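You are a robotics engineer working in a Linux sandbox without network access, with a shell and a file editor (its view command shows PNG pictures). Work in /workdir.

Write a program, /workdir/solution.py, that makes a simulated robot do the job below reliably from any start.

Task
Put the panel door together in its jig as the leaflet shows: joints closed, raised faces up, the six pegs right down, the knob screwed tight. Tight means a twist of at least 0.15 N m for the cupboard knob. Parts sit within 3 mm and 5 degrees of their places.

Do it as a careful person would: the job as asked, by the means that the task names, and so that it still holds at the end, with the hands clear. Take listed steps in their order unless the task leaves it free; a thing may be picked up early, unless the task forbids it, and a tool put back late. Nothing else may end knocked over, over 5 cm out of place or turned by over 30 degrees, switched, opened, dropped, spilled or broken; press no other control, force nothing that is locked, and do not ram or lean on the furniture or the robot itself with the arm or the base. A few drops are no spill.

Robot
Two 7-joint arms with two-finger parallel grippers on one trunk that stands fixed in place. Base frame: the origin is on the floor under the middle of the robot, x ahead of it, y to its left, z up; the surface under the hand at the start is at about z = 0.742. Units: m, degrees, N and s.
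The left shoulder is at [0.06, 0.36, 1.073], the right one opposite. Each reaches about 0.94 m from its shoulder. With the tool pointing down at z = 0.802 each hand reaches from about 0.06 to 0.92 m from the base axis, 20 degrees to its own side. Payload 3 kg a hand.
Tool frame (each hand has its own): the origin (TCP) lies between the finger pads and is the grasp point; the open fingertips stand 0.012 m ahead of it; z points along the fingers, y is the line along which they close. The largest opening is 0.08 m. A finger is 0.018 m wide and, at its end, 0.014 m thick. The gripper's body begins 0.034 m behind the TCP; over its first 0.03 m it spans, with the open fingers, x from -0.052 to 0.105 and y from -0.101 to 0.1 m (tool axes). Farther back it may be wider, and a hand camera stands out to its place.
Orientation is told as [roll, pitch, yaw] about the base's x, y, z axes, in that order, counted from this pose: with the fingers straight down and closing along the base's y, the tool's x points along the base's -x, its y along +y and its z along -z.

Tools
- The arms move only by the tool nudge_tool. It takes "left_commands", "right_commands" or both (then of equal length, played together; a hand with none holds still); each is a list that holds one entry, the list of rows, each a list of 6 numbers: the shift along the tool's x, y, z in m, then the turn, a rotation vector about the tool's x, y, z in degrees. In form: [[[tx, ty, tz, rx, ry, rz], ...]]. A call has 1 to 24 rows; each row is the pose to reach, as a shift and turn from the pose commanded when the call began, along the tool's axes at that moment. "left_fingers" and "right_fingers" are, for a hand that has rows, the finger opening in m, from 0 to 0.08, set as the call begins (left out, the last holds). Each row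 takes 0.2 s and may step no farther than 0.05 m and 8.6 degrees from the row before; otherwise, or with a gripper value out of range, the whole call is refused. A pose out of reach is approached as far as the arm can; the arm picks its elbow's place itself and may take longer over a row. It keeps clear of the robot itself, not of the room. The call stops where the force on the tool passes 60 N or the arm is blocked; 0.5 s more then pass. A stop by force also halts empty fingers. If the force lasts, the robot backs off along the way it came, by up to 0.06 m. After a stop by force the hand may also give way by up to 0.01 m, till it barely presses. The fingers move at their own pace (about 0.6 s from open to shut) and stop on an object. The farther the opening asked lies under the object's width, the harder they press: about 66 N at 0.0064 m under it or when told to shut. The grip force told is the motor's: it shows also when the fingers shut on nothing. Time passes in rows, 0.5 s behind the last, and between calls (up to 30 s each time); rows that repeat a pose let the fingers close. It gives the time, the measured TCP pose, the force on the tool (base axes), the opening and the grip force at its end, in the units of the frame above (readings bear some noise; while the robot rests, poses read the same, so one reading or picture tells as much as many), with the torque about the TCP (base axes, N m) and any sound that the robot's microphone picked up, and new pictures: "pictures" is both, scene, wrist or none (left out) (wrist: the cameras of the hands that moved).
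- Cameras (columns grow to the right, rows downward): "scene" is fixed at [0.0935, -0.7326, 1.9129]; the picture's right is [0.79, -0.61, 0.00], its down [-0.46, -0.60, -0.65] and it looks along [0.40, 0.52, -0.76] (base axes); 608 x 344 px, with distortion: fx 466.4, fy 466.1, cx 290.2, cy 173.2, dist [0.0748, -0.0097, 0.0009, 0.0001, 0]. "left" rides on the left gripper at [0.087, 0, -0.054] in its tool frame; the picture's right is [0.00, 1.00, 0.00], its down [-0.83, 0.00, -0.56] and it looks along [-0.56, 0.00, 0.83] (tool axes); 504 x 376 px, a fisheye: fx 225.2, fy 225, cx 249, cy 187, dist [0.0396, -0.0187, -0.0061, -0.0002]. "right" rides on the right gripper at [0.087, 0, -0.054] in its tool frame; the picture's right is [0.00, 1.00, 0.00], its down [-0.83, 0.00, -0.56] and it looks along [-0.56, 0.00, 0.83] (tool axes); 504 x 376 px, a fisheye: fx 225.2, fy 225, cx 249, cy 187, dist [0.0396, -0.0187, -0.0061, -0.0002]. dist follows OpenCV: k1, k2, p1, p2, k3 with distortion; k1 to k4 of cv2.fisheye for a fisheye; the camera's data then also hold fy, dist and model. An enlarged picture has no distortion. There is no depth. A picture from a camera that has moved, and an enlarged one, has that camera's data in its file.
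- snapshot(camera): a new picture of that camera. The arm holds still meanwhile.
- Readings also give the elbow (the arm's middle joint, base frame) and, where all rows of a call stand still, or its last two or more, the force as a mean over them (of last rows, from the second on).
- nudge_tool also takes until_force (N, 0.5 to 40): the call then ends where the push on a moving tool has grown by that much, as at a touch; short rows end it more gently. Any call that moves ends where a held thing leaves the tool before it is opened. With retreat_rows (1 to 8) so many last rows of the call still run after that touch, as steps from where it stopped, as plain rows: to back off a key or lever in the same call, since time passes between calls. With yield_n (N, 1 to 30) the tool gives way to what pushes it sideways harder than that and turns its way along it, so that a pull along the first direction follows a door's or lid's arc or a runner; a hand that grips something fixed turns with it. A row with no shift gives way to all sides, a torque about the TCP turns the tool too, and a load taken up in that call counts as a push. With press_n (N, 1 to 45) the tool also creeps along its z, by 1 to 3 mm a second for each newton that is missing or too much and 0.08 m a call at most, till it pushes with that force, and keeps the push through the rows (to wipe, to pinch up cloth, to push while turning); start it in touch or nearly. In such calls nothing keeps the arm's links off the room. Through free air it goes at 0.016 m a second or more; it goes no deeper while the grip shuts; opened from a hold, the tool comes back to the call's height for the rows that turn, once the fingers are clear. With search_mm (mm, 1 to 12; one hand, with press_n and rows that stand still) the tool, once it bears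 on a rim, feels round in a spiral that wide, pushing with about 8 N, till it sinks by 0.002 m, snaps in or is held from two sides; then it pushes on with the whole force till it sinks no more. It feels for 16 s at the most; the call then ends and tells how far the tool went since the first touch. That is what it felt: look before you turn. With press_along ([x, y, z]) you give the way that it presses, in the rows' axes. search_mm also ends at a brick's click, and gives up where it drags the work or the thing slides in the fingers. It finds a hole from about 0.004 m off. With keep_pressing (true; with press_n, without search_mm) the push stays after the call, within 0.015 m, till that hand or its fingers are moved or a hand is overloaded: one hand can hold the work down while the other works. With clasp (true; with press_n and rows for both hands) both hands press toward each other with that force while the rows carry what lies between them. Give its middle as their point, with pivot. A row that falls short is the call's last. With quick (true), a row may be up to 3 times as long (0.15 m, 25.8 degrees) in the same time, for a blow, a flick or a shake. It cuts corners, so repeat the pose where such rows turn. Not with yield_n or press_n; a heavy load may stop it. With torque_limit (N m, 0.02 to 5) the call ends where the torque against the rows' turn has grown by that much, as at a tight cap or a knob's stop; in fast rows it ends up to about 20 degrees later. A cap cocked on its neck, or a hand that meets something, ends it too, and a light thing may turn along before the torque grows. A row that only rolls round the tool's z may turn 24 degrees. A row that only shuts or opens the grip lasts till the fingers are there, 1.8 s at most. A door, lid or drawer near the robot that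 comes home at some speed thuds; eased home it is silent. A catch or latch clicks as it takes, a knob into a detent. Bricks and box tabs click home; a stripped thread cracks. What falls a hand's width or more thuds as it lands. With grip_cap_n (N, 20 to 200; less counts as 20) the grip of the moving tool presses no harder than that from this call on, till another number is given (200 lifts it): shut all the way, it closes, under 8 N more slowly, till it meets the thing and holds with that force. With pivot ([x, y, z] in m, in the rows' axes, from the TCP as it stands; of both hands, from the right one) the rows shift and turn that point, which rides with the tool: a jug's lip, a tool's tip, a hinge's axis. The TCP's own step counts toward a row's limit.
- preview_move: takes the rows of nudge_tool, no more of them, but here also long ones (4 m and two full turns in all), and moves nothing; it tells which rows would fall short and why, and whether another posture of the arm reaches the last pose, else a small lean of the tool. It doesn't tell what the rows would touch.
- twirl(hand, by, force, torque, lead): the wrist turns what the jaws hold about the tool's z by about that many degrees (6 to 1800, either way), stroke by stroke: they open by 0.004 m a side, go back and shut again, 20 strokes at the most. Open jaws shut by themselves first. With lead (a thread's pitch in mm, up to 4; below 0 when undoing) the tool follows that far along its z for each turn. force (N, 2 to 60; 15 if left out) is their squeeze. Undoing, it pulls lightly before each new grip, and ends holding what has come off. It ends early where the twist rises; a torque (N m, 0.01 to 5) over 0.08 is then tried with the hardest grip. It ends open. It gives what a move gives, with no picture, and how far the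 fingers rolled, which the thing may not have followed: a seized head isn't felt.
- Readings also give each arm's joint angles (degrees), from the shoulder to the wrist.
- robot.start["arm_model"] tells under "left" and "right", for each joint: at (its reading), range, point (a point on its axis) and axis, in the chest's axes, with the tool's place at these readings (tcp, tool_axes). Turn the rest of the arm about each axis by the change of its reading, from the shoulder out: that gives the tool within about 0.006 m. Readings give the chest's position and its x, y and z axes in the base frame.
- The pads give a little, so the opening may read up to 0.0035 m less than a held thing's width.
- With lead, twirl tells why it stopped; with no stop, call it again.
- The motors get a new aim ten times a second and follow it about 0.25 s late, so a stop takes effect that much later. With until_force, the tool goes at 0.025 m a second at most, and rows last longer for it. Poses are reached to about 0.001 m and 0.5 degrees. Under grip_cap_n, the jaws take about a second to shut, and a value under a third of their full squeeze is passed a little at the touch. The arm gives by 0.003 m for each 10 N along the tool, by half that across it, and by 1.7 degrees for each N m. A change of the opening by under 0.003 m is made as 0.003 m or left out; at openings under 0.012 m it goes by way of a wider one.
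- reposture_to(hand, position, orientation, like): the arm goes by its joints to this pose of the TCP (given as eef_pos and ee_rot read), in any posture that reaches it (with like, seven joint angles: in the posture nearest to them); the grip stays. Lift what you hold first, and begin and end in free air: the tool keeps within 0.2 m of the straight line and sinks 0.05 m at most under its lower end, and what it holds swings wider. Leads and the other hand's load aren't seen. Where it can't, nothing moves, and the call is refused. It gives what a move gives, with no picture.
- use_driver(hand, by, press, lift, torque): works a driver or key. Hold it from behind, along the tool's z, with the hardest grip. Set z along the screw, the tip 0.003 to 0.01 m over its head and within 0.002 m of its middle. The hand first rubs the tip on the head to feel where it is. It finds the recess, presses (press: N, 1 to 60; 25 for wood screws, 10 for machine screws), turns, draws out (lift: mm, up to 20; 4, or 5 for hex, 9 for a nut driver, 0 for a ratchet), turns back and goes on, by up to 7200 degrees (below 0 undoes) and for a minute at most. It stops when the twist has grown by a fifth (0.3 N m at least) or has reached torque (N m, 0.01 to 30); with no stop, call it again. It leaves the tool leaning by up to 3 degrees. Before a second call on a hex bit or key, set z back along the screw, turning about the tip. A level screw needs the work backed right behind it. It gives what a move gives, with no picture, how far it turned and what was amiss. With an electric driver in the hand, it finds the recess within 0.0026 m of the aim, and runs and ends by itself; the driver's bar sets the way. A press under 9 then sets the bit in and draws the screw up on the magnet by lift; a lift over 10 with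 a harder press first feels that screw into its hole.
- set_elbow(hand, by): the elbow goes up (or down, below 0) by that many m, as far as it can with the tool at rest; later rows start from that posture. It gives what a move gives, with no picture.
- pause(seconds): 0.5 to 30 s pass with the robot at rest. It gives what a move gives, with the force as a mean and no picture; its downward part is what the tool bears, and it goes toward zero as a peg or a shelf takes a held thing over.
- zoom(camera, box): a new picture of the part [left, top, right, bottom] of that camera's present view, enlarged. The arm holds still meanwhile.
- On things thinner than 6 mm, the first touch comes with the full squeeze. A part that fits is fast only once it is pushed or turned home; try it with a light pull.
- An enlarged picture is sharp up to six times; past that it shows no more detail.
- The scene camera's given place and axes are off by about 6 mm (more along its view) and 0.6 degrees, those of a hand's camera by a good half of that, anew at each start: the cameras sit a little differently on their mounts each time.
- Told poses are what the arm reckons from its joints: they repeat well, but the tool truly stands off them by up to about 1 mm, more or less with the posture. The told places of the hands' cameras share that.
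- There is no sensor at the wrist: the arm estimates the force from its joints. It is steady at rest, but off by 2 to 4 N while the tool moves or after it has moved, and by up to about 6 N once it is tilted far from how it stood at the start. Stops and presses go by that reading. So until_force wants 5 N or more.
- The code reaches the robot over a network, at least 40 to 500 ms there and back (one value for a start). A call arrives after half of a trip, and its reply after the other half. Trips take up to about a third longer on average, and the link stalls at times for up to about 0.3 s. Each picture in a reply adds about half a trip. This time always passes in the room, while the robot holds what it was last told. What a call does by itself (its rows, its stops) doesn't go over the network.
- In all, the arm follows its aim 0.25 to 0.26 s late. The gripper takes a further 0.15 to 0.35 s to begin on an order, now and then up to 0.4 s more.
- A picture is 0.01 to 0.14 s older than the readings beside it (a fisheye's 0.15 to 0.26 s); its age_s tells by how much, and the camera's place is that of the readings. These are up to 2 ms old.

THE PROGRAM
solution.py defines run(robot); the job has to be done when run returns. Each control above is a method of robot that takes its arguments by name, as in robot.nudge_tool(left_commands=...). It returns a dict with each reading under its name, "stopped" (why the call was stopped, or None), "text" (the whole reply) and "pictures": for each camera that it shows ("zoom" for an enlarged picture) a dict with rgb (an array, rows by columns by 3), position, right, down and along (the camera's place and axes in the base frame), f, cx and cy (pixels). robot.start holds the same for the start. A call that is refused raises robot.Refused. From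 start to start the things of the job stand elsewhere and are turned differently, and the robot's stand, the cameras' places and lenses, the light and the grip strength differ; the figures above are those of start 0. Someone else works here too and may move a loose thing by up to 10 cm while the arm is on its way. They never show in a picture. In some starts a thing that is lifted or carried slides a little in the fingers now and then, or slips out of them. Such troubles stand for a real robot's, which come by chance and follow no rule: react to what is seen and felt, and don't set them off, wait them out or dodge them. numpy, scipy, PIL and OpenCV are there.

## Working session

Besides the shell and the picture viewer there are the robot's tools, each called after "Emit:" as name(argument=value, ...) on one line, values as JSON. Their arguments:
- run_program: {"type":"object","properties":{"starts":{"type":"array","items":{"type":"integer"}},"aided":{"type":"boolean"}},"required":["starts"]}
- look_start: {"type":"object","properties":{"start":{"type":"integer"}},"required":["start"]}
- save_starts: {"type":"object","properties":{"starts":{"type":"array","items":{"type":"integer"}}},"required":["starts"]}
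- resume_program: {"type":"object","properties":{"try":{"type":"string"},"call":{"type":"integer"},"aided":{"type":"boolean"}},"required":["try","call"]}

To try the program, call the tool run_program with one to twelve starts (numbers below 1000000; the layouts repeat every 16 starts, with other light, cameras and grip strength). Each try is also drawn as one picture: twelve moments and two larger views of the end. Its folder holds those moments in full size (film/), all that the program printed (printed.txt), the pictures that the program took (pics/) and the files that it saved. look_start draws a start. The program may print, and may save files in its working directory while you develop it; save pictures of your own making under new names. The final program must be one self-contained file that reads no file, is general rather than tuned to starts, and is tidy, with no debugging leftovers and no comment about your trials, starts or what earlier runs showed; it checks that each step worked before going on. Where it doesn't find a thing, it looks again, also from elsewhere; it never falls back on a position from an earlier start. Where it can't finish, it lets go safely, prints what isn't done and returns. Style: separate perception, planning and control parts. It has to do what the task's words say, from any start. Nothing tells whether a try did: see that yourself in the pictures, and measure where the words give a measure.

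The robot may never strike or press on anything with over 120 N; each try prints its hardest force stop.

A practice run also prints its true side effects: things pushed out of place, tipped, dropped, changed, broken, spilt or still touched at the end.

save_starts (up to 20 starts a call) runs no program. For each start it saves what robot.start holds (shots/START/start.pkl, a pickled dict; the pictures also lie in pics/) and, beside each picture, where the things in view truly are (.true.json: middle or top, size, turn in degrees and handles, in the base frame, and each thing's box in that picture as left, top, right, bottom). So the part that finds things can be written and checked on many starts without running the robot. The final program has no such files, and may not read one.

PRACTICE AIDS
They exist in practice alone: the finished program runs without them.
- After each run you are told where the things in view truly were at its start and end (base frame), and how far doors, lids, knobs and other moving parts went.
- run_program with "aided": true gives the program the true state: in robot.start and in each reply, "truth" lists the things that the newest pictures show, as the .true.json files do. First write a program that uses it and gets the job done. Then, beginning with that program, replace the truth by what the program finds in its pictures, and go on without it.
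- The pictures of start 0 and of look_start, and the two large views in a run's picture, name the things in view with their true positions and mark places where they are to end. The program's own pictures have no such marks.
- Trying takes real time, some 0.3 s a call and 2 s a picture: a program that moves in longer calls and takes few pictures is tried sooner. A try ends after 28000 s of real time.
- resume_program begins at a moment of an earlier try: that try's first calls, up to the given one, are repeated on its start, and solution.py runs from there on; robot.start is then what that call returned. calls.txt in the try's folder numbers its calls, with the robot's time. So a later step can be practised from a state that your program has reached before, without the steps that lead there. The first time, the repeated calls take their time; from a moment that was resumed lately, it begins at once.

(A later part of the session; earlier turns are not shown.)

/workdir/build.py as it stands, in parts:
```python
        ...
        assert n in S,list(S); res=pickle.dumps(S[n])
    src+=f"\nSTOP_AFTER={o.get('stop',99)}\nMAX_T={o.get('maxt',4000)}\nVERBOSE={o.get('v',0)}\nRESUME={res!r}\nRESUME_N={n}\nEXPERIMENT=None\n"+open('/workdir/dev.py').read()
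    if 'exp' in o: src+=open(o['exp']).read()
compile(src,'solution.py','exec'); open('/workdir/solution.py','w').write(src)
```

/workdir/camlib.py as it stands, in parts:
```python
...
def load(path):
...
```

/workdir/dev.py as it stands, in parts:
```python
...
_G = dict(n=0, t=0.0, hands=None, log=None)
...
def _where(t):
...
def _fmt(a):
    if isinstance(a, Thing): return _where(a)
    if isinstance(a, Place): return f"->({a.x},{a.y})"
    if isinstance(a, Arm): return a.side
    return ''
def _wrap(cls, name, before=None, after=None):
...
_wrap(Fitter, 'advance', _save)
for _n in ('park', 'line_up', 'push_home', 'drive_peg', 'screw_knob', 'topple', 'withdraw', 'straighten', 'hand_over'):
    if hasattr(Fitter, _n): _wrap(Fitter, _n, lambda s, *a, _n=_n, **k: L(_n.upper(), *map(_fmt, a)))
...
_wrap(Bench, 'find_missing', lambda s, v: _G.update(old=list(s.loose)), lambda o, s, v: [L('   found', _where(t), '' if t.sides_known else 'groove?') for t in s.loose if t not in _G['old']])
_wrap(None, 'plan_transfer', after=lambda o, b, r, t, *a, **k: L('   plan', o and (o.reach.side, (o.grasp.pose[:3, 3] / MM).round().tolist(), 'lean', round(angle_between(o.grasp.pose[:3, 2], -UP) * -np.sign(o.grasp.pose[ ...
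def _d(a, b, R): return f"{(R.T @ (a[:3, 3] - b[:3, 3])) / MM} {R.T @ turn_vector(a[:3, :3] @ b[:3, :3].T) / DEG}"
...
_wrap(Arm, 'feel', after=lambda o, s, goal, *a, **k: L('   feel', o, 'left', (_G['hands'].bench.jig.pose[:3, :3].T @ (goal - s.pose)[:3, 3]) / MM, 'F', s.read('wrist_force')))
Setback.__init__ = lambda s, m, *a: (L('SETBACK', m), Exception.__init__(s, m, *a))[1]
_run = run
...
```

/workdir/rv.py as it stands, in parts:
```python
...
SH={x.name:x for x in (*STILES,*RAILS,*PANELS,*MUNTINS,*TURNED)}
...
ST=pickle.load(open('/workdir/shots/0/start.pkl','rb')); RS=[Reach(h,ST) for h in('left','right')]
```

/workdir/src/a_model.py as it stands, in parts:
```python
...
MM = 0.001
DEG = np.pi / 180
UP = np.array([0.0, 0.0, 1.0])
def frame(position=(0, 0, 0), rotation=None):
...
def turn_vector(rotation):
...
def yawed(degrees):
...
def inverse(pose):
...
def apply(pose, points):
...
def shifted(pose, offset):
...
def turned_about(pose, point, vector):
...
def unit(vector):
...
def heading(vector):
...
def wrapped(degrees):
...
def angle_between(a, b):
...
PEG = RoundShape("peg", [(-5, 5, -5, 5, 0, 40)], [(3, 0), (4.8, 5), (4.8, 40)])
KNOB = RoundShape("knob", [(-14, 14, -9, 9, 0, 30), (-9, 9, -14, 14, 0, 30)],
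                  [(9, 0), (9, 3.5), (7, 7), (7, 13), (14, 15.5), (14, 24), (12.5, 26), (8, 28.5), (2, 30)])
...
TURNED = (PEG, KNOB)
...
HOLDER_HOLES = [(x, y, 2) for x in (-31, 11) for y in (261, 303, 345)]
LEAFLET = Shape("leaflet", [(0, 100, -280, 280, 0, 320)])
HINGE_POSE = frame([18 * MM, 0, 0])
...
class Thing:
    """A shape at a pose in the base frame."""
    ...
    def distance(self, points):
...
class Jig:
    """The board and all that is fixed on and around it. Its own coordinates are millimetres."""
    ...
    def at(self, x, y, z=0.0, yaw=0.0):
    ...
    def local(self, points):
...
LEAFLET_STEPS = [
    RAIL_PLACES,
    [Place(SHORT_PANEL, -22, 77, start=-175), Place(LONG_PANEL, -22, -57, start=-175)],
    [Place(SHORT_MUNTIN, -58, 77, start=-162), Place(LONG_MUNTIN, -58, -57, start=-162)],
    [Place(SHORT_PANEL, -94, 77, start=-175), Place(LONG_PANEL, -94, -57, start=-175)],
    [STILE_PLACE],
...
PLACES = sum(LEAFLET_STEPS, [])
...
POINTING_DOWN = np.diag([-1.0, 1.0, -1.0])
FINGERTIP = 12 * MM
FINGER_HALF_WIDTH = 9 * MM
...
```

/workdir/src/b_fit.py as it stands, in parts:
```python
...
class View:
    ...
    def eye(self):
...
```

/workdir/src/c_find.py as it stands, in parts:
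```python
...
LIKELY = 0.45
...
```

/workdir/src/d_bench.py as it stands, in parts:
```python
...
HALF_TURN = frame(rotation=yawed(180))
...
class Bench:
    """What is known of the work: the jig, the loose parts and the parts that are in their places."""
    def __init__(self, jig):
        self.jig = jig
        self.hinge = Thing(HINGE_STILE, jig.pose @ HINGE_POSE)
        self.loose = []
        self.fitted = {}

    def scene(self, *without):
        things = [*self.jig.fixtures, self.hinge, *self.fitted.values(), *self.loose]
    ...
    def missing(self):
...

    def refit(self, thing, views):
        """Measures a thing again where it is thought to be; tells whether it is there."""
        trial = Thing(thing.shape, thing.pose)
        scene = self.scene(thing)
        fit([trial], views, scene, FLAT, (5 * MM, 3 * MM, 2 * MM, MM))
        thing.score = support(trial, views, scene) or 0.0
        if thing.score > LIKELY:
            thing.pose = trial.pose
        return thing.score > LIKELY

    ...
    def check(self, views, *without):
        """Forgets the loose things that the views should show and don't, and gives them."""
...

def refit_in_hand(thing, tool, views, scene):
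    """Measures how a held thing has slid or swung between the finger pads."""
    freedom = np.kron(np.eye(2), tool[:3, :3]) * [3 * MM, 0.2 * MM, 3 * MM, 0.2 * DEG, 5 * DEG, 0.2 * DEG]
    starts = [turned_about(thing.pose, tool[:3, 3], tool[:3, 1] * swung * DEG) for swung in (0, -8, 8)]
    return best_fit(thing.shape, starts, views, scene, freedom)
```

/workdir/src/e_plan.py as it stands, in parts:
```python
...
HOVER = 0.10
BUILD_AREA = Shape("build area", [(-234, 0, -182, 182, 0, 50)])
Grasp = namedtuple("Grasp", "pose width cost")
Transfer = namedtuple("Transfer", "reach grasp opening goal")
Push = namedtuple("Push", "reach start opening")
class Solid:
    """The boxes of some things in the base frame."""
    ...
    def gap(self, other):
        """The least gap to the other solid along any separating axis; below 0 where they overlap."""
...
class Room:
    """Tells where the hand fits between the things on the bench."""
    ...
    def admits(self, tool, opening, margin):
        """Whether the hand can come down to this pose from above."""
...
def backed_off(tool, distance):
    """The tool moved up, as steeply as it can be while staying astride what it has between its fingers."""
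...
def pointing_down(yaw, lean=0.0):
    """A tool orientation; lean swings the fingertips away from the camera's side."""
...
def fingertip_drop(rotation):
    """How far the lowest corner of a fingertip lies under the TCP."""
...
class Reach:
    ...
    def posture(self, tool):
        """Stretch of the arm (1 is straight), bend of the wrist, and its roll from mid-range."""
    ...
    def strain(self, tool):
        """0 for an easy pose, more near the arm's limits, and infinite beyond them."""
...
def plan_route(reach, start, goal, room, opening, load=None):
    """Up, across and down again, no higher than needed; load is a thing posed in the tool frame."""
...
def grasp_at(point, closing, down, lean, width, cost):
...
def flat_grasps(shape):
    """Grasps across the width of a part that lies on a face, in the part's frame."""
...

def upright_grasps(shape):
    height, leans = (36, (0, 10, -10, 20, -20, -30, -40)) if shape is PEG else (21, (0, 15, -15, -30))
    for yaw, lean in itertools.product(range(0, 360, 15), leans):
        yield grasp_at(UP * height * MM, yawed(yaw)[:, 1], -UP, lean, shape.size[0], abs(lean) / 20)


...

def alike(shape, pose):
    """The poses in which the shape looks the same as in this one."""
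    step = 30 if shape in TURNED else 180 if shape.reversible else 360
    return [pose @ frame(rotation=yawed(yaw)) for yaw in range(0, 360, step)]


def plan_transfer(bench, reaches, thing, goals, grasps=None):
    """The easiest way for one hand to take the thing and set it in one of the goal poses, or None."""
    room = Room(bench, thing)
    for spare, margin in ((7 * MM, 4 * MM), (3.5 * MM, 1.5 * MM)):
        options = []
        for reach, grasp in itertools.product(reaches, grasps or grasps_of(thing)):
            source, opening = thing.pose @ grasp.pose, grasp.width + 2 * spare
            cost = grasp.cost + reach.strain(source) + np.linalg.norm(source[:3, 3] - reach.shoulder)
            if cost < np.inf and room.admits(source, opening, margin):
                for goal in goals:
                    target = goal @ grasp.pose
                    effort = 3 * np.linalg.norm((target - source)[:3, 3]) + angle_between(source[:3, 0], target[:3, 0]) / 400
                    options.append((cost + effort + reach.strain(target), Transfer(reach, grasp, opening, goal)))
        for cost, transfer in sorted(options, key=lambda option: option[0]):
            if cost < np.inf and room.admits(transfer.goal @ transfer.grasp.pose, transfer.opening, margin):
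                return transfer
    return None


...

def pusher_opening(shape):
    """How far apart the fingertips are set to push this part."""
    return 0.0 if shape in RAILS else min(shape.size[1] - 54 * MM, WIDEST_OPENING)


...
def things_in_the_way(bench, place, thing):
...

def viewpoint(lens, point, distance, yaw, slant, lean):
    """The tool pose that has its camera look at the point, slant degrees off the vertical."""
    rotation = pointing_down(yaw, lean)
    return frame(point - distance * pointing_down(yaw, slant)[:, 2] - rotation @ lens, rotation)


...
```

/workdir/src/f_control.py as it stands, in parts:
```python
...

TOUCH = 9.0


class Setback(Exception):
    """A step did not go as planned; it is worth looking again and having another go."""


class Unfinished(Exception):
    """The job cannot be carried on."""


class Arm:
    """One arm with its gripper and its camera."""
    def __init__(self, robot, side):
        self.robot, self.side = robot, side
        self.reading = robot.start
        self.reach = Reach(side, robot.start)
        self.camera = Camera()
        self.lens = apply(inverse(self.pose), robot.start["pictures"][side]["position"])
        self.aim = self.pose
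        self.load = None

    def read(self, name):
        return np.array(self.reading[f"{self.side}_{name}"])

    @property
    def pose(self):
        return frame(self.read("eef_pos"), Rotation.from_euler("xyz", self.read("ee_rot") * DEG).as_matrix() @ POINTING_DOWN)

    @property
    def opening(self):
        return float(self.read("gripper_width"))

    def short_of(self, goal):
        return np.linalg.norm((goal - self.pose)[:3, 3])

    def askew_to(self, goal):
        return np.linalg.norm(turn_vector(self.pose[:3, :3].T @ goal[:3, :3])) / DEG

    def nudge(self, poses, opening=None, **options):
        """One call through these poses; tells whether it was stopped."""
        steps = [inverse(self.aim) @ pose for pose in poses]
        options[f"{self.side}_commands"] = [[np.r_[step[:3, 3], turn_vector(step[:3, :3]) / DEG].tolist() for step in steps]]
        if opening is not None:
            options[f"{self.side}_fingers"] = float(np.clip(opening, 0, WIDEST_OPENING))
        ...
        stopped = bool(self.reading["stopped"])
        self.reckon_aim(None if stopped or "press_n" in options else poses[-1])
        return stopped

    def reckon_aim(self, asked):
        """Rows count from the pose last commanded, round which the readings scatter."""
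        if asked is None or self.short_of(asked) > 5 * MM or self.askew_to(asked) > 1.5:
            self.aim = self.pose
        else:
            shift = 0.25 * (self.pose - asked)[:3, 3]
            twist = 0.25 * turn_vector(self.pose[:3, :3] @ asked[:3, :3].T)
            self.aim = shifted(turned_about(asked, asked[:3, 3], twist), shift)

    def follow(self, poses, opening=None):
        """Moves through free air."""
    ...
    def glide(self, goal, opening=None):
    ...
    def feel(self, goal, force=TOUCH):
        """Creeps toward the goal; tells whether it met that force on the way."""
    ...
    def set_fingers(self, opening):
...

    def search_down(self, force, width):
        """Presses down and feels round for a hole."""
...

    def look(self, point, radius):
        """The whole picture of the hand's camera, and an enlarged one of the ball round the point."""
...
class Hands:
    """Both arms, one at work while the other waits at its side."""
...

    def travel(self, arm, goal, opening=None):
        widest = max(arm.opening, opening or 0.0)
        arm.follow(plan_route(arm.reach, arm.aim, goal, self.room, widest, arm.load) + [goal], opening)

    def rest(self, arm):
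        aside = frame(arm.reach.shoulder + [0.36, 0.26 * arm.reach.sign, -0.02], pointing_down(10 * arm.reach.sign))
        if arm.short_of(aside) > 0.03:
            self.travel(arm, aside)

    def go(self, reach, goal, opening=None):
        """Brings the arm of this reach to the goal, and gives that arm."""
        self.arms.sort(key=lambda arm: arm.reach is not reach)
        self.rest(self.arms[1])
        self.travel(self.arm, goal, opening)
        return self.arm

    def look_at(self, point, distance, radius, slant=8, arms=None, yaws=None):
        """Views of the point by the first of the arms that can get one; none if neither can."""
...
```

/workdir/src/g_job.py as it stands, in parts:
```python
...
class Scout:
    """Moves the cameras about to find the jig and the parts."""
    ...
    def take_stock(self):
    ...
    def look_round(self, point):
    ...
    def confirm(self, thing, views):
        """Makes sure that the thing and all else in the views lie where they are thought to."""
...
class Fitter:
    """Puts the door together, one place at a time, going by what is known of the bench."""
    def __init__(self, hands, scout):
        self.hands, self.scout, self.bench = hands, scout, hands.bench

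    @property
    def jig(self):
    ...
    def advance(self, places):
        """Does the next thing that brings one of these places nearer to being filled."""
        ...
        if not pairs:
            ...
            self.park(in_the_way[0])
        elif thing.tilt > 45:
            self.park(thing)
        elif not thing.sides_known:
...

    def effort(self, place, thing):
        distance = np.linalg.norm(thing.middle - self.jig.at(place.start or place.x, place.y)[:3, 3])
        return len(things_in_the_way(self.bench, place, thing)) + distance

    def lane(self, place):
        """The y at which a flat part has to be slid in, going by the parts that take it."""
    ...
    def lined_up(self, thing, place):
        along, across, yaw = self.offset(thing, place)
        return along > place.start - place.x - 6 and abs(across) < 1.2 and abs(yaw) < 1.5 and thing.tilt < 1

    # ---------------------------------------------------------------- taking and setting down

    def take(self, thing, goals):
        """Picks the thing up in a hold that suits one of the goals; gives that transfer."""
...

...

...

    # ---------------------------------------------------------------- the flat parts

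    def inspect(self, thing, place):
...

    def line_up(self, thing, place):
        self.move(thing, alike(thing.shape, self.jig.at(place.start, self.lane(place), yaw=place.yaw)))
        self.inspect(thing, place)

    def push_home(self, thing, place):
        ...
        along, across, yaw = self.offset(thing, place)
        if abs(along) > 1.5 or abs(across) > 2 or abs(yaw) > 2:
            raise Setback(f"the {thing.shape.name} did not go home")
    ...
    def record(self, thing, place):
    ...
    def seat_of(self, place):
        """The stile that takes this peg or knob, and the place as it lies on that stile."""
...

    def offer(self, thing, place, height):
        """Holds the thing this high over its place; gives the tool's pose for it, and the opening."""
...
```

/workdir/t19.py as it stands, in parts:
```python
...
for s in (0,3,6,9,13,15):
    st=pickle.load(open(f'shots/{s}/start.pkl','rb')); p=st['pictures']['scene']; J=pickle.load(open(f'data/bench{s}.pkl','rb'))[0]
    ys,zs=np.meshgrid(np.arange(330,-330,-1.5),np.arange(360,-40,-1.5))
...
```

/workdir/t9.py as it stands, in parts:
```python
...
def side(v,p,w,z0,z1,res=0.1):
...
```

View /workdir/pics/m1.png

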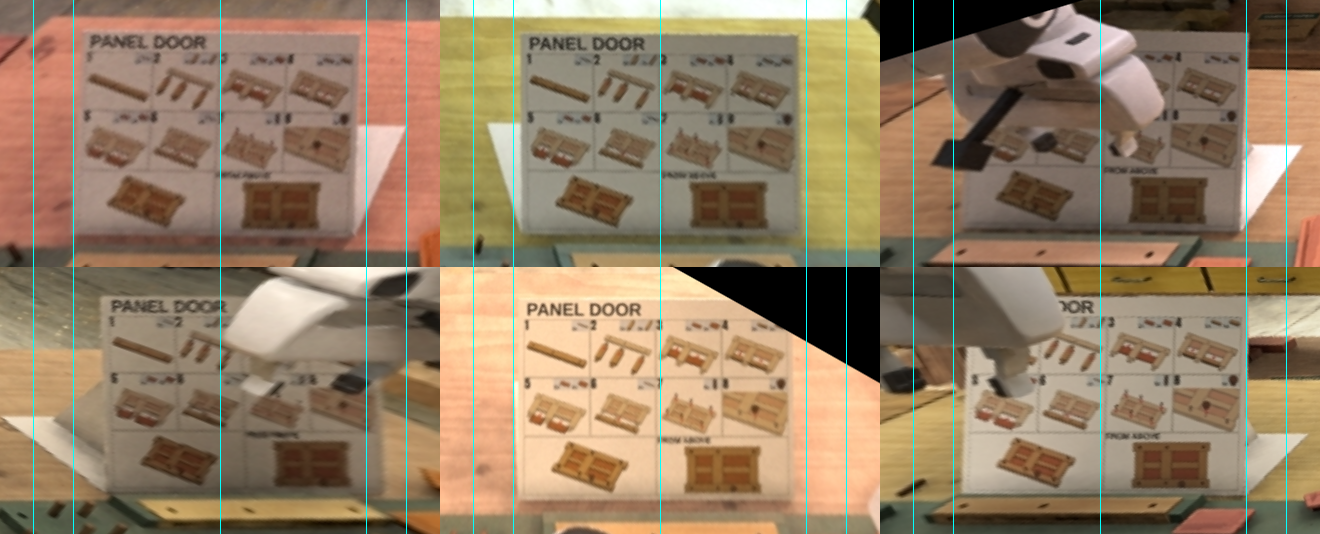

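```bash
cd /workdir && cp -r src src_v1 && python - <<'E'
import re
def sub(f,a,b,cnt=1):
    s=open(f).read(); assert a in s,(f,a); open(f,'w').write(s.replace(a,b,cnt))
def between(f,a,b,new):
    s=open(f).read(); i=s.index(a); j=s.index(b,i) if b else len(s); open(f,'w').write(s[:i]+new+s[j:])
open('ed.py','w').write('''def sub(f,a,b,cnt=1):
    f='/workdir/src/'+f if not f.startswith('/') else f
    s=open(f).read(); assert a in s,(f,a); open(f,'w').write(s.replace(a,b,cnt))
def between(f,a,b,new):
    f='/workdir/src/'+f if not f.startswith('/') else f
    s=open(f).read(); i=s.index(a); j=s.index(b,i) if b else len(s); open(f,'w').write(s[:i]+new+s[j:])
A,B,C,D,E,F,G='a_model.py b_fit.py c_find.py d_bench.py e_plan.py f_control.py g_job.py'.split(); DEV='/workdir/dev.py'
''')
exec(open('ed.py').read())
sub(A,'[(0, 100, -280, 280, 0, 320)]','[(0, 100, -260, 260, 0, 320)]')
sub(D,'''        self.fitted = {}
''','''        self.fitted = {}
        self.failed_holds = []
''')
sub(E,'Transfer = namedtuple("Transfer", "reach grasp opening goal")','Transfer = namedtuple("Transfer", "thing reach grasp opening goal")')
between(E,'def upright_grasps','def alike','''def edgewise_grasps(thing):
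    """Grasps across the thickness of a flat part that stands on a long edge."""
    shape = thing.shape
    down = shape.across * -np.sign(thing.pose[2, :3] @ shape.across)
    for flip, lean, offset in itertools.product((1, -1), (0, 15, -15), (0, 20, -20)):
        point = shape.middle - down * (shape.size @ shape.across) / 2 + shape.along * offset * MM
        yield grasp_at(point, flip * UP, down, lean, shape.boxes[0, 2, 1], (abs(lean) + abs(offset)) / 20)


def upright_grasps(shape, leans=(0, 10, -10, 20, -20, -30, -40)):
    height = 36 * MM if shape is PEG else 21 * MM
    for yaw, lean in itertools.product(range(0, 360, 15), leans):
        yield grasp_at(UP * height, yawed(yaw)[:, 1], -UP, lean, shape.size[0], abs(lean) / 20)


def toppled_grasps(thing):
    """Grasps of a peg or knob on its side; those that are well aslant can also stand it up."""
    aim = UP * (33 if thing.shape is PEG else 20) * MM
    height = apply(thing.pose, aim)[2] - thing.cloud[:, 2].min()
    closing = unit(np.cross(thing.pose[2, :3], UP))
    for flip, lean in itertools.product((1, -1), range(-100, 101, 5)):
        grasp = grasp_at(aim, flip * closing, -UP, lean, thing.shape.size[0], abs(lean) / 40)
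        rotation = thing.pose[:3, :3] @ grasp.pose[:3, :3]
        if rotation[2, 2] < -0.5:
            back = max((fingertip_drop(rotation) + MM - height) / -rotation[2, 2], 0)
            yield grasp._replace(pose=grasp.pose @ frame([0, 0, -back]))


def grasps_of(thing):
    if thing.shape in TURNED:
        return list(toppled_grasps(thing) if thing.toppled else upright_grasps(thing.shape))
    return list(edgewise_grasps(thing) if thing.toppled else flat_grasps(thing.shape))


''')
sub(A,'''    @property
    def cloud(self):
        return apply(self.pose''','''    @property
    def toppled(self):
        return self.tilt > 50

    @property
    def cloud(self):
        return apply(self.pose''')
between(E,'def plan_transfer','def pusher_opening','''def plan_transfer(bench, reaches, thing, goals, grasps=None, without=()):
    """The easiest way for one hand to take the thing and set it in one of the goal poses, or None."""
    room = Room(bench, thing, *without)
    for spare, margin in ((7 * MM, 4 * MM), (3.5 * MM, 1.5 * MM)):
        options = []
        for reach, grasp in itertools.product(reaches, grasps_of(thing) if grasps is None else grasps):
            source, opening = thing.pose @ grasp.pose, grasp.width + 2 * spare
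            cost = grasp.cost + reach.strain(source) + np.linalg.norm(source[:3, 3] - reach.shoulder)
            cost += sum(2 * np.exp(-np.square((source - hold) * [3, 3, 3, 60]).sum()) for hold in bench.failed_holds)
            if cost < np.inf and room.admits(source, opening, margin):
                for goal in goals:
                    target = goal @ grasp.pose
                    effort = 3 * np.linalg.norm((target - source)[:3, 3]) + angle_between(source[:3, 0], target[:3, 0]) / 400
                    options.append((cost + effort + reach.strain(target), Transfer(thing, reach, grasp, opening, goal)))
        for cost, transfer in sorted(options, key=lambda option: option[0]):
            if cost < np.inf and room.admits(transfer.goal @ transfer.grasp.pose, transfer.opening, margin):
                return transfer
    return None


def tipping(thing):
    """Poses, over a spot, from which a part that is held on edge falls on the face that it had inward."""
    shape = thing.shape
    width, thickness = shape.size @ shape.across, shape.boxes[0, 2, 1]
    lower = shape.across * -np.sign(thing.pose[2, :3] @ shape.across)
    angle = np.arctan2(width, thickness) - 9 * DEG
    pose = turned_about(frame(), lower * width / 2, np.cross(UP, lower) * angle)
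    return [shifted(pose, UP * rise * MM) for rise in (0, 6, 12, 18)]


def parking_spots(bench, thing, near):
    """Poses on the board, clear of the build area and of all other things, the nearest first."""
    jig, shape = bench.jig, thing.shape
    others, build_area = Solid(bench.scene(thing)), Solid([Thing(BUILD_AREA, jig.pose)])
    spots = []
    if shape is PEG:
        holes = [jig.at(*hole) for hole in HOLDER_HOLES]
        pegs = [other for other in bench.loose if other.shape is PEG]
        spots = [hole for hole in holes if all(peg.distance(apply(hole, [PEG.middle]))[0] > 8 * MM for peg in pegs)]
    grid = [jig.at(x, y, yaw=yaw) for x in range(-258, 30, 15) for y in range(-405, 406, 15)
            for yaw in ((0,) if shape in TURNED else (0, 90))]
    grid = [pose for pose in grid if jig.board.distance(apply(pose, shape.cloud[::7] * [1, 1, 0])).max() < MM]
    grid.sort(key=lambda pose: np.linalg.norm(pose[:3, 3] - near))
    for elbow_room in (35 * MM, 20 * MM, 6 * MM):
        free = (pose for pose in grid for solid in [Solid([Thing(shape, pose)])]
                if solid.gap(build_area) > 0 and solid.gap(others) > elbow_room)
        spots = spots or list(itertools.islice(free, 10 if shape in TURNED else 40))
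    return spots


def plan_parking(bench, reaches, thing, spots=None):
    """How to set the thing aside, the right way up, on one of these spots or else close by; or None."""
    spots = parking_spots(bench, thing, thing.middle) if spots is None else spots
    goals = [spot @ frame(rotation=yawed(yaw)) for spot in spots for yaw in range(0, 360, 30 if thing.shape in TURNED else 180)]
    if thing.toppled and thing.shape not in TURNED:
        goals = [goal @ pose for goal in goals for pose in tipping(thing)]
    return plan_transfer(bench, reaches, thing, goals)


def plan_detour(bench, reaches, thing, goals, grasps):
    """For a thing that no hand can bring to its goals: a transfer that helps, or None.

    Either the thing goes to a spot from where it can be done, or a neighbour goes out of the way.
    """
    half_way = (thing.middle + goals[0][:3, 3]) / 2 - 0.1 * bench.jig.inward
    for near in (thing.middle, half_way, *(bench.jig.at(-200, y)[:3, 3] for y in (200, -200))):
        for spot in parking_spots(bench, thing, near)[::1 if thing.shape is PEG else 8]:
            for pose in [spot] if thing.shape in TURNED else [spot, spot @ HALF_TURN]:
                if plan_transfer(bench, reaches, Thing(thing.shape, pose), goals, grasps, [thing]):
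                    transfer = plan_transfer(bench, reaches, thing, alike(thing.shape, pose))
                    if transfer:
                        return transfer
    gaps = {other: Solid([other]).gap(Solid([thing])) for other in bench.loose if other is not thing}
    transfers = (plan_parking(bench, reaches, other) for other in sorted(gaps, key=gaps.get) if gaps[other] < 34 * MM)
    return next(filter(None, transfers), None)


''')
sub(E,'def viewpoint','''def plan_press(bench, reach, peg, tool):
    """A pose, turned little from this one, with the shut fingertips on the peg's head; or None."""
    room, head, options = Room(bench, peg), apply(peg.pose, UP * PEG.height), []
    for yaw, lean in itertools.product(range(-180, 180, 30), (0, 15, -15, -30, -40)):
        rotation = pointing_down(heading(tool[:3, 1]) - 90 + yaw, lean)
        pose = frame(head - rotation @ [np.sign(lean) * FINGER_HALF_WIDTH, 0, FINGERTIP], rotation)
        cost = reach.strain(pose) + abs(lean) / 15 + abs(yaw) / 300
        if cost < np.inf and room.admits(pose, 0.0, 3 * MM):
            options.append((cost, pose))
    return min(options, key=lambda option: option[0])[1] if options else None


def viewpoint''')

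sub(F,'''    def short_of(self''','''    @property
    def elbow_astray(self):
        return abs(self.read("joint angles")[2]) > 20

    def short_of(self''')
sub(F,'''        self.load = None

''','''        self.load = None
        self.hold = None

''')
sub(F,'''        self.reckon_aim(None if stopped or "press_n" in options else poses[-1])
        return stopped
''','''        self.reckon_aim(None if stopped or "press_n" in options else poses[-1])
        if self.load and (self.opening < self.hold.width - 3 * MM or "left the tool" in self.reading["text"]):
            name, self.load = self.load.shape.name, None
            raise Setback(f"the {name} slipped out of the fingers")
        return stopped

    def use(self, control, **options):
        """Calls one of the robot's other controls for this hand."""
        self.reading = control(hand=self.side, **options)
        self.reckon_aim(None)
''')
sub(F,'''TOUCH = 9.0
''','''TOUCH = 9.0

Hold = namedtuple("Hold", "tool width opening")
''')
sub(F,'''    def search_down(self''','''    def raise_elbow(self):
        """Rows let the elbow wander to one side, till the shoulder's joints are at their ends."""
        if self.elbow_astray:
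            self.use(self.robot.set_elbow, by=0.3)

    def unwind(self):
        """Takes the plain posture for the present pose, which has to be well up in free air."""
        sign, bearing = self.reach.sign, self.reach.bearing(self.pose[:3, 3])
        like = [-sign * bearing, 0, 0, 130, 0, 50, sign * wrapped(self.read("ee_rot")[2] - bearing)]
        self.use(self.robot.reposture_to, position=self.read("eef_pos").tolist(),
                 orientation=self.read("ee_rot").tolist(), like=[float(angle) for angle in like])

    def press_down(self, force):
        self.nudge([self.aim] * 6, press_n=force, press_along=(-self.aim[2, :3]).tolist())

    def search_down(self''')
between(F,'    def travel(self','    def go(self','''    def travel(self, arm, goal, opening=None):
        widest = max(arm.opening, opening or 0.0)
        arm.follow(plan_route(arm.reach, arm.aim, goal, self.room, widest, arm.load) + [goal], opening)
        arm.raise_elbow()

    def rest(self, arm):
        aside = frame(arm.reach.shoulder + [0.36, 0.26 * arm.reach.sign, -0.02], pointing_down(10 * arm.reach.sign))
        if arm.short_of(aside) > 0.03:
            self.travel(arm, aside)
            if arm.elbow_astray:
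                arm.unwind()

''')

between(G,'        elif thing.tilt > 45:','            self.park(thing)','        elif thing.toppled and thing.shape not in TURNED:\n')
sub(G,'''        self.hands, self.scout, self.bench = hands, scout, hands.bench
''','''        self.hands, self.scout, self.bench = hands, scout, hands.bench
        self.line_ups = Counter()
''')
sub(G,'''        return len(things_in_the_way(self.bench, place, thing)) + distance
''','''        if thing.shape is PEG:
            distance += thing.toppled + PLACES.index(place)
        return len(things_in_the_way(self.bench, place, thing)) + distance
''')
sub(G,'''abs(across) < 1.2 and abs(yaw) < 1.5 and thing.tilt < 1
''','''max(abs(across), abs(yaw)) < slack and thing.tilt < 1
''')
sub(G,'''        return along > place.start''','''        slack = min(1 + 0.4 * self.line_ups[place], 2.6)
        return along > place.start''')
between(G,'    def take(self, thing, goals)','    # ---------------------------------------------------------------- the flat parts','''    def arrange(self, thing, goals, grasps=None):
        """Plans the thing's transfer to one of the goals, shifting it or its neighbours first if need be."""
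        for _ in range(4):
            transfer = plan_transfer(self.bench, self.hands.reaches, thing, goals, grasps)
            if transfer:
                return transfer
            detour = plan_detour(self.bench, self.hands.reaches, thing, goals, grasps)
            if detour is None:
                break
            self.move(detour)
        raise Setback(f"the {thing.shape.name} cannot be got at", thing)

    def grip(self, transfer):
        thing, grasp = transfer.thing, transfer.grasp
        arm = self.hands.go(transfer.reach, shifted(thing.pose @ grasp.pose, UP * HOVER), transfer.opening)
        self.scout.confirm(thing, arm.look(thing.middle, thing.shape.radius + 15 * MM))
        tool = thing.pose @ grasp.pose
        arm.glide(backed_off(tool, 25 * MM if thing.shape in TURNED else 40 * MM))
        reached = not arm.feel(tool) or arm.short_of(tool) < 3 * MM
        if reached:
            arm.set_fingers(0.0)
        if not (reached and -4.5 * MM < arm.opening - grasp.width < 2.5 * MM):
            self.bench.failed_holds.append(tool)
            arm.set_fingers(transfer.opening)
            raise Setback(f"the fingers did not get round the {thing.shape.name}", thing)
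        self.bench.loose.remove(thing)
        arm.load, arm.hold = Thing(thing.shape, inverse(grasp.pose)), Hold(tool, arm.opening, transfer.opening)

    def bring(self, transfer, height):
        """Carries the load to this height over its goal and looks how it hangs; gives the views."""
        self.hands.arm.step(UP * 25 * MM)
        arm = self.hands.go(transfer.reach, shifted(transfer.goal @ transfer.grasp.pose, UP * height))
        held = Thing(arm.load.shape, arm.pose @ arm.load.pose)
        views = arm.look(held.middle - UP * 10 * MM, held.shape.radius + 25 * MM)
        seen = refit_in_hand(held, arm.pose, views, self.bench.scene())
        if seen.score > LIKELY and np.linalg.norm(seen.cloud - held.cloud, axis=1).max() > (1.5 if held.shape in TURNED else 4.5) * MM:
            arm.load.pose = inverse(arm.pose) @ seen.pose
        return views

    def let_go(self, thing, pose):
        arm = self.hands.arm
        arm.load, thing.pose = None, pose
        self.bench.loose.append(thing)
        arm.set_fingers(arm.hold.opening)
        arm.glide(backed_off(arm.aim, 25 * MM if thing.shape is PEG else 50 * MM))

    def set_down(self, thing, goal):
        arm = self.hands.arm
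        tool = goal @ inverse(arm.load.pose)
        arm.glide(shifted(tool, UP * 18 * MM))
        if arm.feel(shifted(tool, -UP * MM)) and arm.short_of(tool) > 5 * MM and thing.shape is PEG:
            arm.search_down(8, 4)
        if (arm.pose - tool)[2, 3] > 5 * MM:
            raise Setback(f"the {thing.shape.name} met something as it was set down")
        self.let_go(thing, goal)

    def move(self, transfer):
        self.grip(transfer)
        self.bring(transfer, 27 * MM)
        self.set_down(transfer.thing, transfer.goal)
        if transfer.thing.tilt > 1:
            self.bench.loose.remove(transfer.thing)
            self.scout.find_again([transfer.goal[:3, 3]])

    def park(self, thing):
        transfer = plan_parking(self.bench, self.hands.reaches, thing)
        self.move(transfer or self.arrange(thing, parking_spots(self.bench, thing, thing.middle)))

    def recover(self, setback):
        """Puts back what is still held, takes the hand out of the way, and looks for what is in doubt."""
        arm = self.hands.arm
        where = arm.pose[:3, 3]
        if setback.doubtful in self.bench.loose:
            self.bench.loose.remove(setback.doubtful)
            where = setback.doubtful.middle
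        arm.step(UP * 40 * MM)
        if arm.load:
            self.hands.travel(arm, shifted(arm.hold.tool, UP * 30 * MM))
            arm.feel(arm.hold.tool)
            self.let_go(Thing(arm.load.shape, None), arm.pose @ arm.load.pose)
            self.bench.check(self.scout.look_round(where))
        self.scout.find_again([where])

''')
sub(G,'''        self.move(thing, alike(thing.shape, self.jig.at(place.start, self.lane(place), yaw=place.yaw)))
        self.inspect(thing, place)
''','''        """Sets the part down at the start of its lane; one that is stuck in the lane is drawn back first."""
        along, across, _ = self.offset(thing, place)
        transfer = self.arrange(thing, alike(thing.shape, self.jig.at(place.start, self.lane(place), yaw=place.yaw)))
        self.grip(transfer)
        if self.line_ups[place] and abs(across) < 6 and along > place.start - place.x + 3:
            self.hands.arm.feel(shifted(self.hands.arm.aim, self.jig.inward * (place.start - place.x - along) * MM))
        self.bring(transfer, 27 * MM)
        self.set_down(thing, transfer.goal)
        self.line_ups[place] += 1
        self.inspect(thing, place)
''')
sub(G,'''        if abs(along) > 1.5 or abs(across) > 2 or abs(yaw) > 2:''','''        if not -1.5 < along < 2.8 or abs(across) > 2.8 or abs(yaw) > 3:''')
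between(G,'    def offer(self',None,'''    def offer(self, thing, place, height, grasps=None):
        """Holds the thing this high over its place; gives the tool's pose with the thing in that place."""
        stile, seat = self.seat_of(place)
        started = 8 * MM if thing.shape is PEG else 0.0
        transfer = self.arrange(thing, alike(thing.shape, shifted(seat, UP * started)), grasps)
        self.grip(transfer)
        views = self.bring(transfer, height - started + 15 * MM)
        arm = self.hands.arm
        self.bench.refit(stile, views, Thing(thing.shape, arm.pose @ arm.load.pose))
        tool = frame(self.seat_of(place)[1][:3, 3], transfer.goal[:3, :3]) @ inverse(arm.load.pose)
        arm.glide(shifted(tool, UP * height))
        return tool

    def drive_peg(self, peg, place):
        tool, arm = self.offer(peg, place, 23 * MM), self.hands.arm
        if arm.feel(shifted(tool, UP * 8 * MM)) and (arm.pose - tool)[2, 3] > 15 * MM:
            arm.search_down(10, 4)
        if (arm.pose - tool)[2, 3] > 15 * MM:
            raise Setback("a peg did not find its hole")
        self.let_go(peg, self.seat_of(place)[1])
        self.press_peg(peg, place)

    def press_peg(self, peg, place):
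        arm = self.hands.arm
        down = plan_press(self.bench, arm.reach, peg, arm.pose)
        arm.glide(shifted(down, UP * 30 * MM))
        arm.set_fingers(0.0)
        arm.feel(shifted(down, -UP * 6 * MM))
        arm.press_down(40)
        arm.step(UP * 15 * MM)
        arm.feel(shifted(down, -UP * 6 * MM))
        arm.step(UP * 40 * MM)
        self.record(peg, place)

    def screw_knob(self, knob, place):
        tool = self.offer(knob, place, 13 * MM, list(upright_grasps(KNOB, [0])))
        arm = self.hands.arm
        arm.feel(tool)
        arm.load = None
        for _ in range(3):
            arm.use(arm.robot.twirl, by=720, force=15, torque=0.25, lead=1.5)
            L('after twirl', (arm.pose - tool)[:3, 3] / MM)
            arm.look(tool[:3, 3], 0.04)
        self.let_go(knob, self.seat_of(place)[1])
        self.record(knob, place)
        self.hands.look_at(knob.middle, 0.2, 0.05, 50)
        self.hands.look_at(self.jig.at(-60, 0)[:3, 3], 0.3, 0.17, 30)


def run(robot):
    hands = Hands(robot)
    scout = Scout(hands)
    bench = scout.take_stock()
    fitter = Fitter(hands, scout)
    for step in LEAFLET_STEPS:
        setbacks = 0
        while places := [place for place in step if place not in bench.fitted]:
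            try:
                fitter.advance(places)
            except Setback as setback:
                setbacks += 1
                if setbacks > 3:
                    raise
                fitter.recover(setback)
    hands.rest(hands.arm)
''')
sub(F,'''worth looking again and having another go."""
''','''worth looking again and having another go."""

    def __init__(self, message, doubtful=None):
        super().__init__(message)
        self.doubtful = doubtful
''')
sub(D,'''    def refit(self, thing, views):''','''    def refit(self, thing, views, *held):''')
sub(D,'''        scene = self.scene(thing)
''','''        scene = self.scene(thing) + list(held)
''')
sub(DEV,'''Setback.__init__ = lambda s, m, *a: (L('SETBACK', m), Exception.__init__(s, m, *a))[1]''','''_wrap(Setback, '__init__', lambda s, m, *a: L('SETBACK', m))
_wrap(Arm, 'use', lambda s, *a, **k: _G.update(j=s.read('joint angles').round().tolist(), q=s.pose), lambda o, s, *a, **k: L('   joints', _G['j'], '->', s.read('joint angles').round().tolist(), _d(s.pose, _G['q'], np.eye(3))))
for _n in ('press_down', 'search_down'): _wrap(Arm, _n, lambda s, *a, **k: _G.update(q=s.pose), lambda o, s, *a, **k: L('   went', _d(s.pose, _G['q'], np.eye(3))))
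if SKIP:
    LEAFLET_STEPS[1:4] = []''')
sub(DEV,"'topple', 'withdraw', 'straighten', 'hand_over'","'press_peg', 'move', 'recover'")
sub(DEV,"    if isinstance(a, Place)","    if isinstance(a, Transfer): return _where(a.thing)\n    if isinstance(a, Place)")
between(DEV,"_wrap(None, 'plan_transfer'","def _d(","""_wrap(Fitter, 'grip', lambda s, o: L('   plan', (o.reach.side, (o.grasp.pose[:3, 3] / MM).round().tolist(), 'lean', round(angle_between(o.grasp.pose[:3, 2], -UP) * -np.sign(o.grasp.pose[2, 0])), 'open', round(o.opening / MM), 'goal', s.jig.local(o.goal[:3, 3]).round(1).tolist())))
""")
sub('/workdir/build.py','\\nVERBOSE=','\\nSKIP={o.get(\'skip\',0)}\\nVERBOSE=')
E
cat > sim.py <<'E'
# kinematic dry run of the job on known layouts
exec(open('/workdir/rv.py').read())
import random,traceback
class FakeRobot:
    class Refused(Exception): pass
    start=ST
    def twirl(s,**k): return {}
    set_elbow=reposture_to=twirl
LOG=[]
def L(*a): pass
def install():
    Arm.pose=property(lambda s: s.__dict__.get('aim',None) if 'aim' in s.__dict__ else frame(s.read('eef_pos'),POINTING_DOWN))
    Arm.opening=property(lambda s: s.__dict__.get('op',0.08))
    def nudge(s,poses,opening=None,**o):
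        prev=s.aim
        for p in poses:
            assert np.linalg.norm((p-prev)[:3,3])<0.05 and np.linalg.norm(turn_vector(prev[:3,:3].T@p[:3,:3]))<8.6*DEG,'row too long'
            st,bend,roll=s.reach.posture(p)
            if st>0.995 or abs(roll)>162 or bend<-14 or st<.3: LOG.append(f'!reach {s.side} {st:.3f} {bend:.0f} {roll:.0f}')
            prev=p
        assert len(poses)<=24
        s.aim=poses[-1]; T[0]+=0.2*len(poses)+.7
        if opening is not None: s.op=opening if opening>0 or not s.__dict__.get('want') else s.want
        return False
    Arm.nudge=nudge; Arm.use=lambda s,*a,**k:None; Arm.look=lambda s,*a:[]
    g=Fitter.grip
    def grip(s,t):
        for a in s.hands.arms: a.want=t.grasp.width
        lean=round(angle_between(t.grasp.pose[:3,2],-UP)*-np.sign(t.grasp.pose[2,0]))
        LOG.append(f"{t.thing.shape.name.replace(' ','')[:7]}:{t.reach.side[0]}{lean or ''}{'' if t.opening-t.grasp.width>.01 else '*'}")
        g(s,t)
        for a in s.hands.arms: a.want=None
    Fitter.grip=grip
    m=Fitter.move
    def move(s,t):
        LOG.append('PARK'); s.scout.last=t; m(s,t)
    Fitter.move=move
    Scout.confirm=lambda s,*a:None
    def find_again(s,pts):
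        b=s.hands.bench
        if b.missing():
            t=s.last; th=Thing(t.thing.shape,frame([*t.goal[:2,3],b.jig.level],yawed(heading(t.goal[:3,:3]@t.thing.shape.along)-heading(t.thing.shape.along)))); th.sides_known=True; b.loose.append(th)
    Scout.find_again=find_again
    Bench.refit=lambda s,*a:True; Bench.follow_board=lambda s,*a:None
    globals()['refit_in_hand']=lambda t,*a:t
install(); T=[0]
def dry(jigpose,things,tag):
    LOG.clear(); T[0]=0; t0=time.time()
    hands=Hands(FakeRobot()); b=hands.bench=Bench(Jig(jigpose)); b.loose=[Thing(SH[n],p) for n,p in things]
    for t in b.loose: t.sides_known=True
    if b.missing(): print(tag,'missing',[s.name for s in b.missing()])
    for sh in b.missing():
        t=Thing(sh,frame()); t.pose=parking_spots(b,t,b.jig.at(-100,-400)[:3,3])[0]; t.sides_known=True; b.loose.append(t)
    f=Fitter(hands,Scout(hands)); ok=True
    try:
        for step in LEAFLET_STEPS:
            for k in range(30):
                places=[p for p in step if p not in b.fitted]
                if not places: break
                f.advance(places)
            else: raise Setback('loop')
    except Setback as e: LOG.append('SETBACK '+str(e)); ok=False
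    except Exception: LOG.append(traceback.format_exc()[-700:]); ok=False
    out=[k if n==1 else f'{k}x{n}' for k,n in ((k,len(list(g))) for k,g in itertools.groupby(LOG,key=lambda x:x[:12] if x[0]=='!' else x))]
    print(tag,'OK' if ok else 'FAIL',len(b.fitted),f'{T[0]:.0f}s cpu{time.time()-t0:.0f}',' '.join(out) if (not ok or not QUIET) else f"parks {LOG.count('PARK')} reach {sum(x[0]=='!' for x in LOG)}",flush=True)
    return b
QUIET=False
if __name__=='__main__' and 'sim.py' in sys.argv[0]:
    for s in map(int,sys.argv[1:]): dry(*pickle.load(open(f'data/bench{s}.pkl','rb')),s)
E
./par.sh sim.py
```

```text
0 OK 17 579s cpu20 lockrai:l endrail:l PARK longmun:l PARK shortpa:r endrail:l shortpa:r !reach left x2 longpan:r longmun:l shortmu:r shortpa:r longpan:r knobsti:l-10 peg:l10 peg:lx5 knob:r
2 OK 17 534s cpu18 PARK shortmu:l endrail:l lockrai:l PARK shortpa:l PARK knob:l endrail:l longpan:r shortpa:l10 longmun:l shortmu:l longpan:r20 shortpa:l knobsti:l-10 peg:l10 peg:lx5 knob:l
3 OK 17 580s cpu15 endrail:l lockrai:l PARK shortmu:r PARK knob:r endrail:l10 longpan:r shortpa:r10 longmun:r shortmu:r10 shortpa:r longpan:r-20 knobsti:l-10 peg:l-40 peg:l20x2 peg:lx3 knob:r
4 OK 17 546s cpu17 PARK peg:l endrail:l lockrai:l PARK shortmu:l endrail:l longpan:r shortpa:r shortmu:r longmun:r shortpa:r longpan:r knobsti:l-10 peg:lx6 knob:r
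6 OK 17 546s cpu14 endrail:l lockrai:l PARK shortmu:l endrail:l shortpa:r longpan:r shortmu:l longmun:r shortpa:r longpan:r knobsti:l-30 peg:lx5 peg:l40 knob:r
8 OK 17 542s cpu18 PARK knobsti:l endrail:l PARK shortmu:l lockrai:l endrail:l shortpa:r !reach rightx2 longpan:r shortmu:r longmun:r shortpa:r longpan:r knobsti:l-10 peg:l10 peg:lx5 knob:r
9 OK 17 517s cpu16 endrail:l PARK knobsti:r lockrai:l endrail:l shortpa:r longpan:r shortmu:r longmun:r shortpa:r longpan:r knobsti:r-30 peg:l20 peg:lx5 knob:r
10 OK 17 520s cpu14 endrail:l lockrai:l PARK shortmu:r-10 endrail:l longpan:r shortpa:r !reach rightx3 longmun:r shortmu:r shortpa:r longpan:r knobsti:l-10 !reach rightx3 peg:l20 peg:lx5 knob:r
12 FAIL 7 309s cpu57 PARK shortmu:l lockrai:l PARK peg:l endrail:l PARK shortpa:r PARK longmun:r endrail:l shortpa:r !reach rightx2 longpan:r longmun:r shortmu:l SETBACK the short panel cannot be got at
13 FAIL 1 37s cpu19 endrail:r SETBACK the end rail cannot be got at
14 missing ['long muntin']
14 OK 17 487s cpu16 endrail:l lockrai:l PARK shortpa:l endrail:l shortpa:l longpan:r longmun:r shortmu:r shortpa:r longpan:r knobsti:l-10 peg:lx6 knob:r
15 FAIL 8 329s cpu42 PARK endrail:lx2 lockrai:l PARK shortpa:r endrail:l shortpa:r longpan:r longmun:r shortmu:r shortpa:r SETBACK the long panel cannot be got at
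```

```bash
cd /workdir && python build.py dev skip=1 maxt=1100
```

```text
(no output)
```

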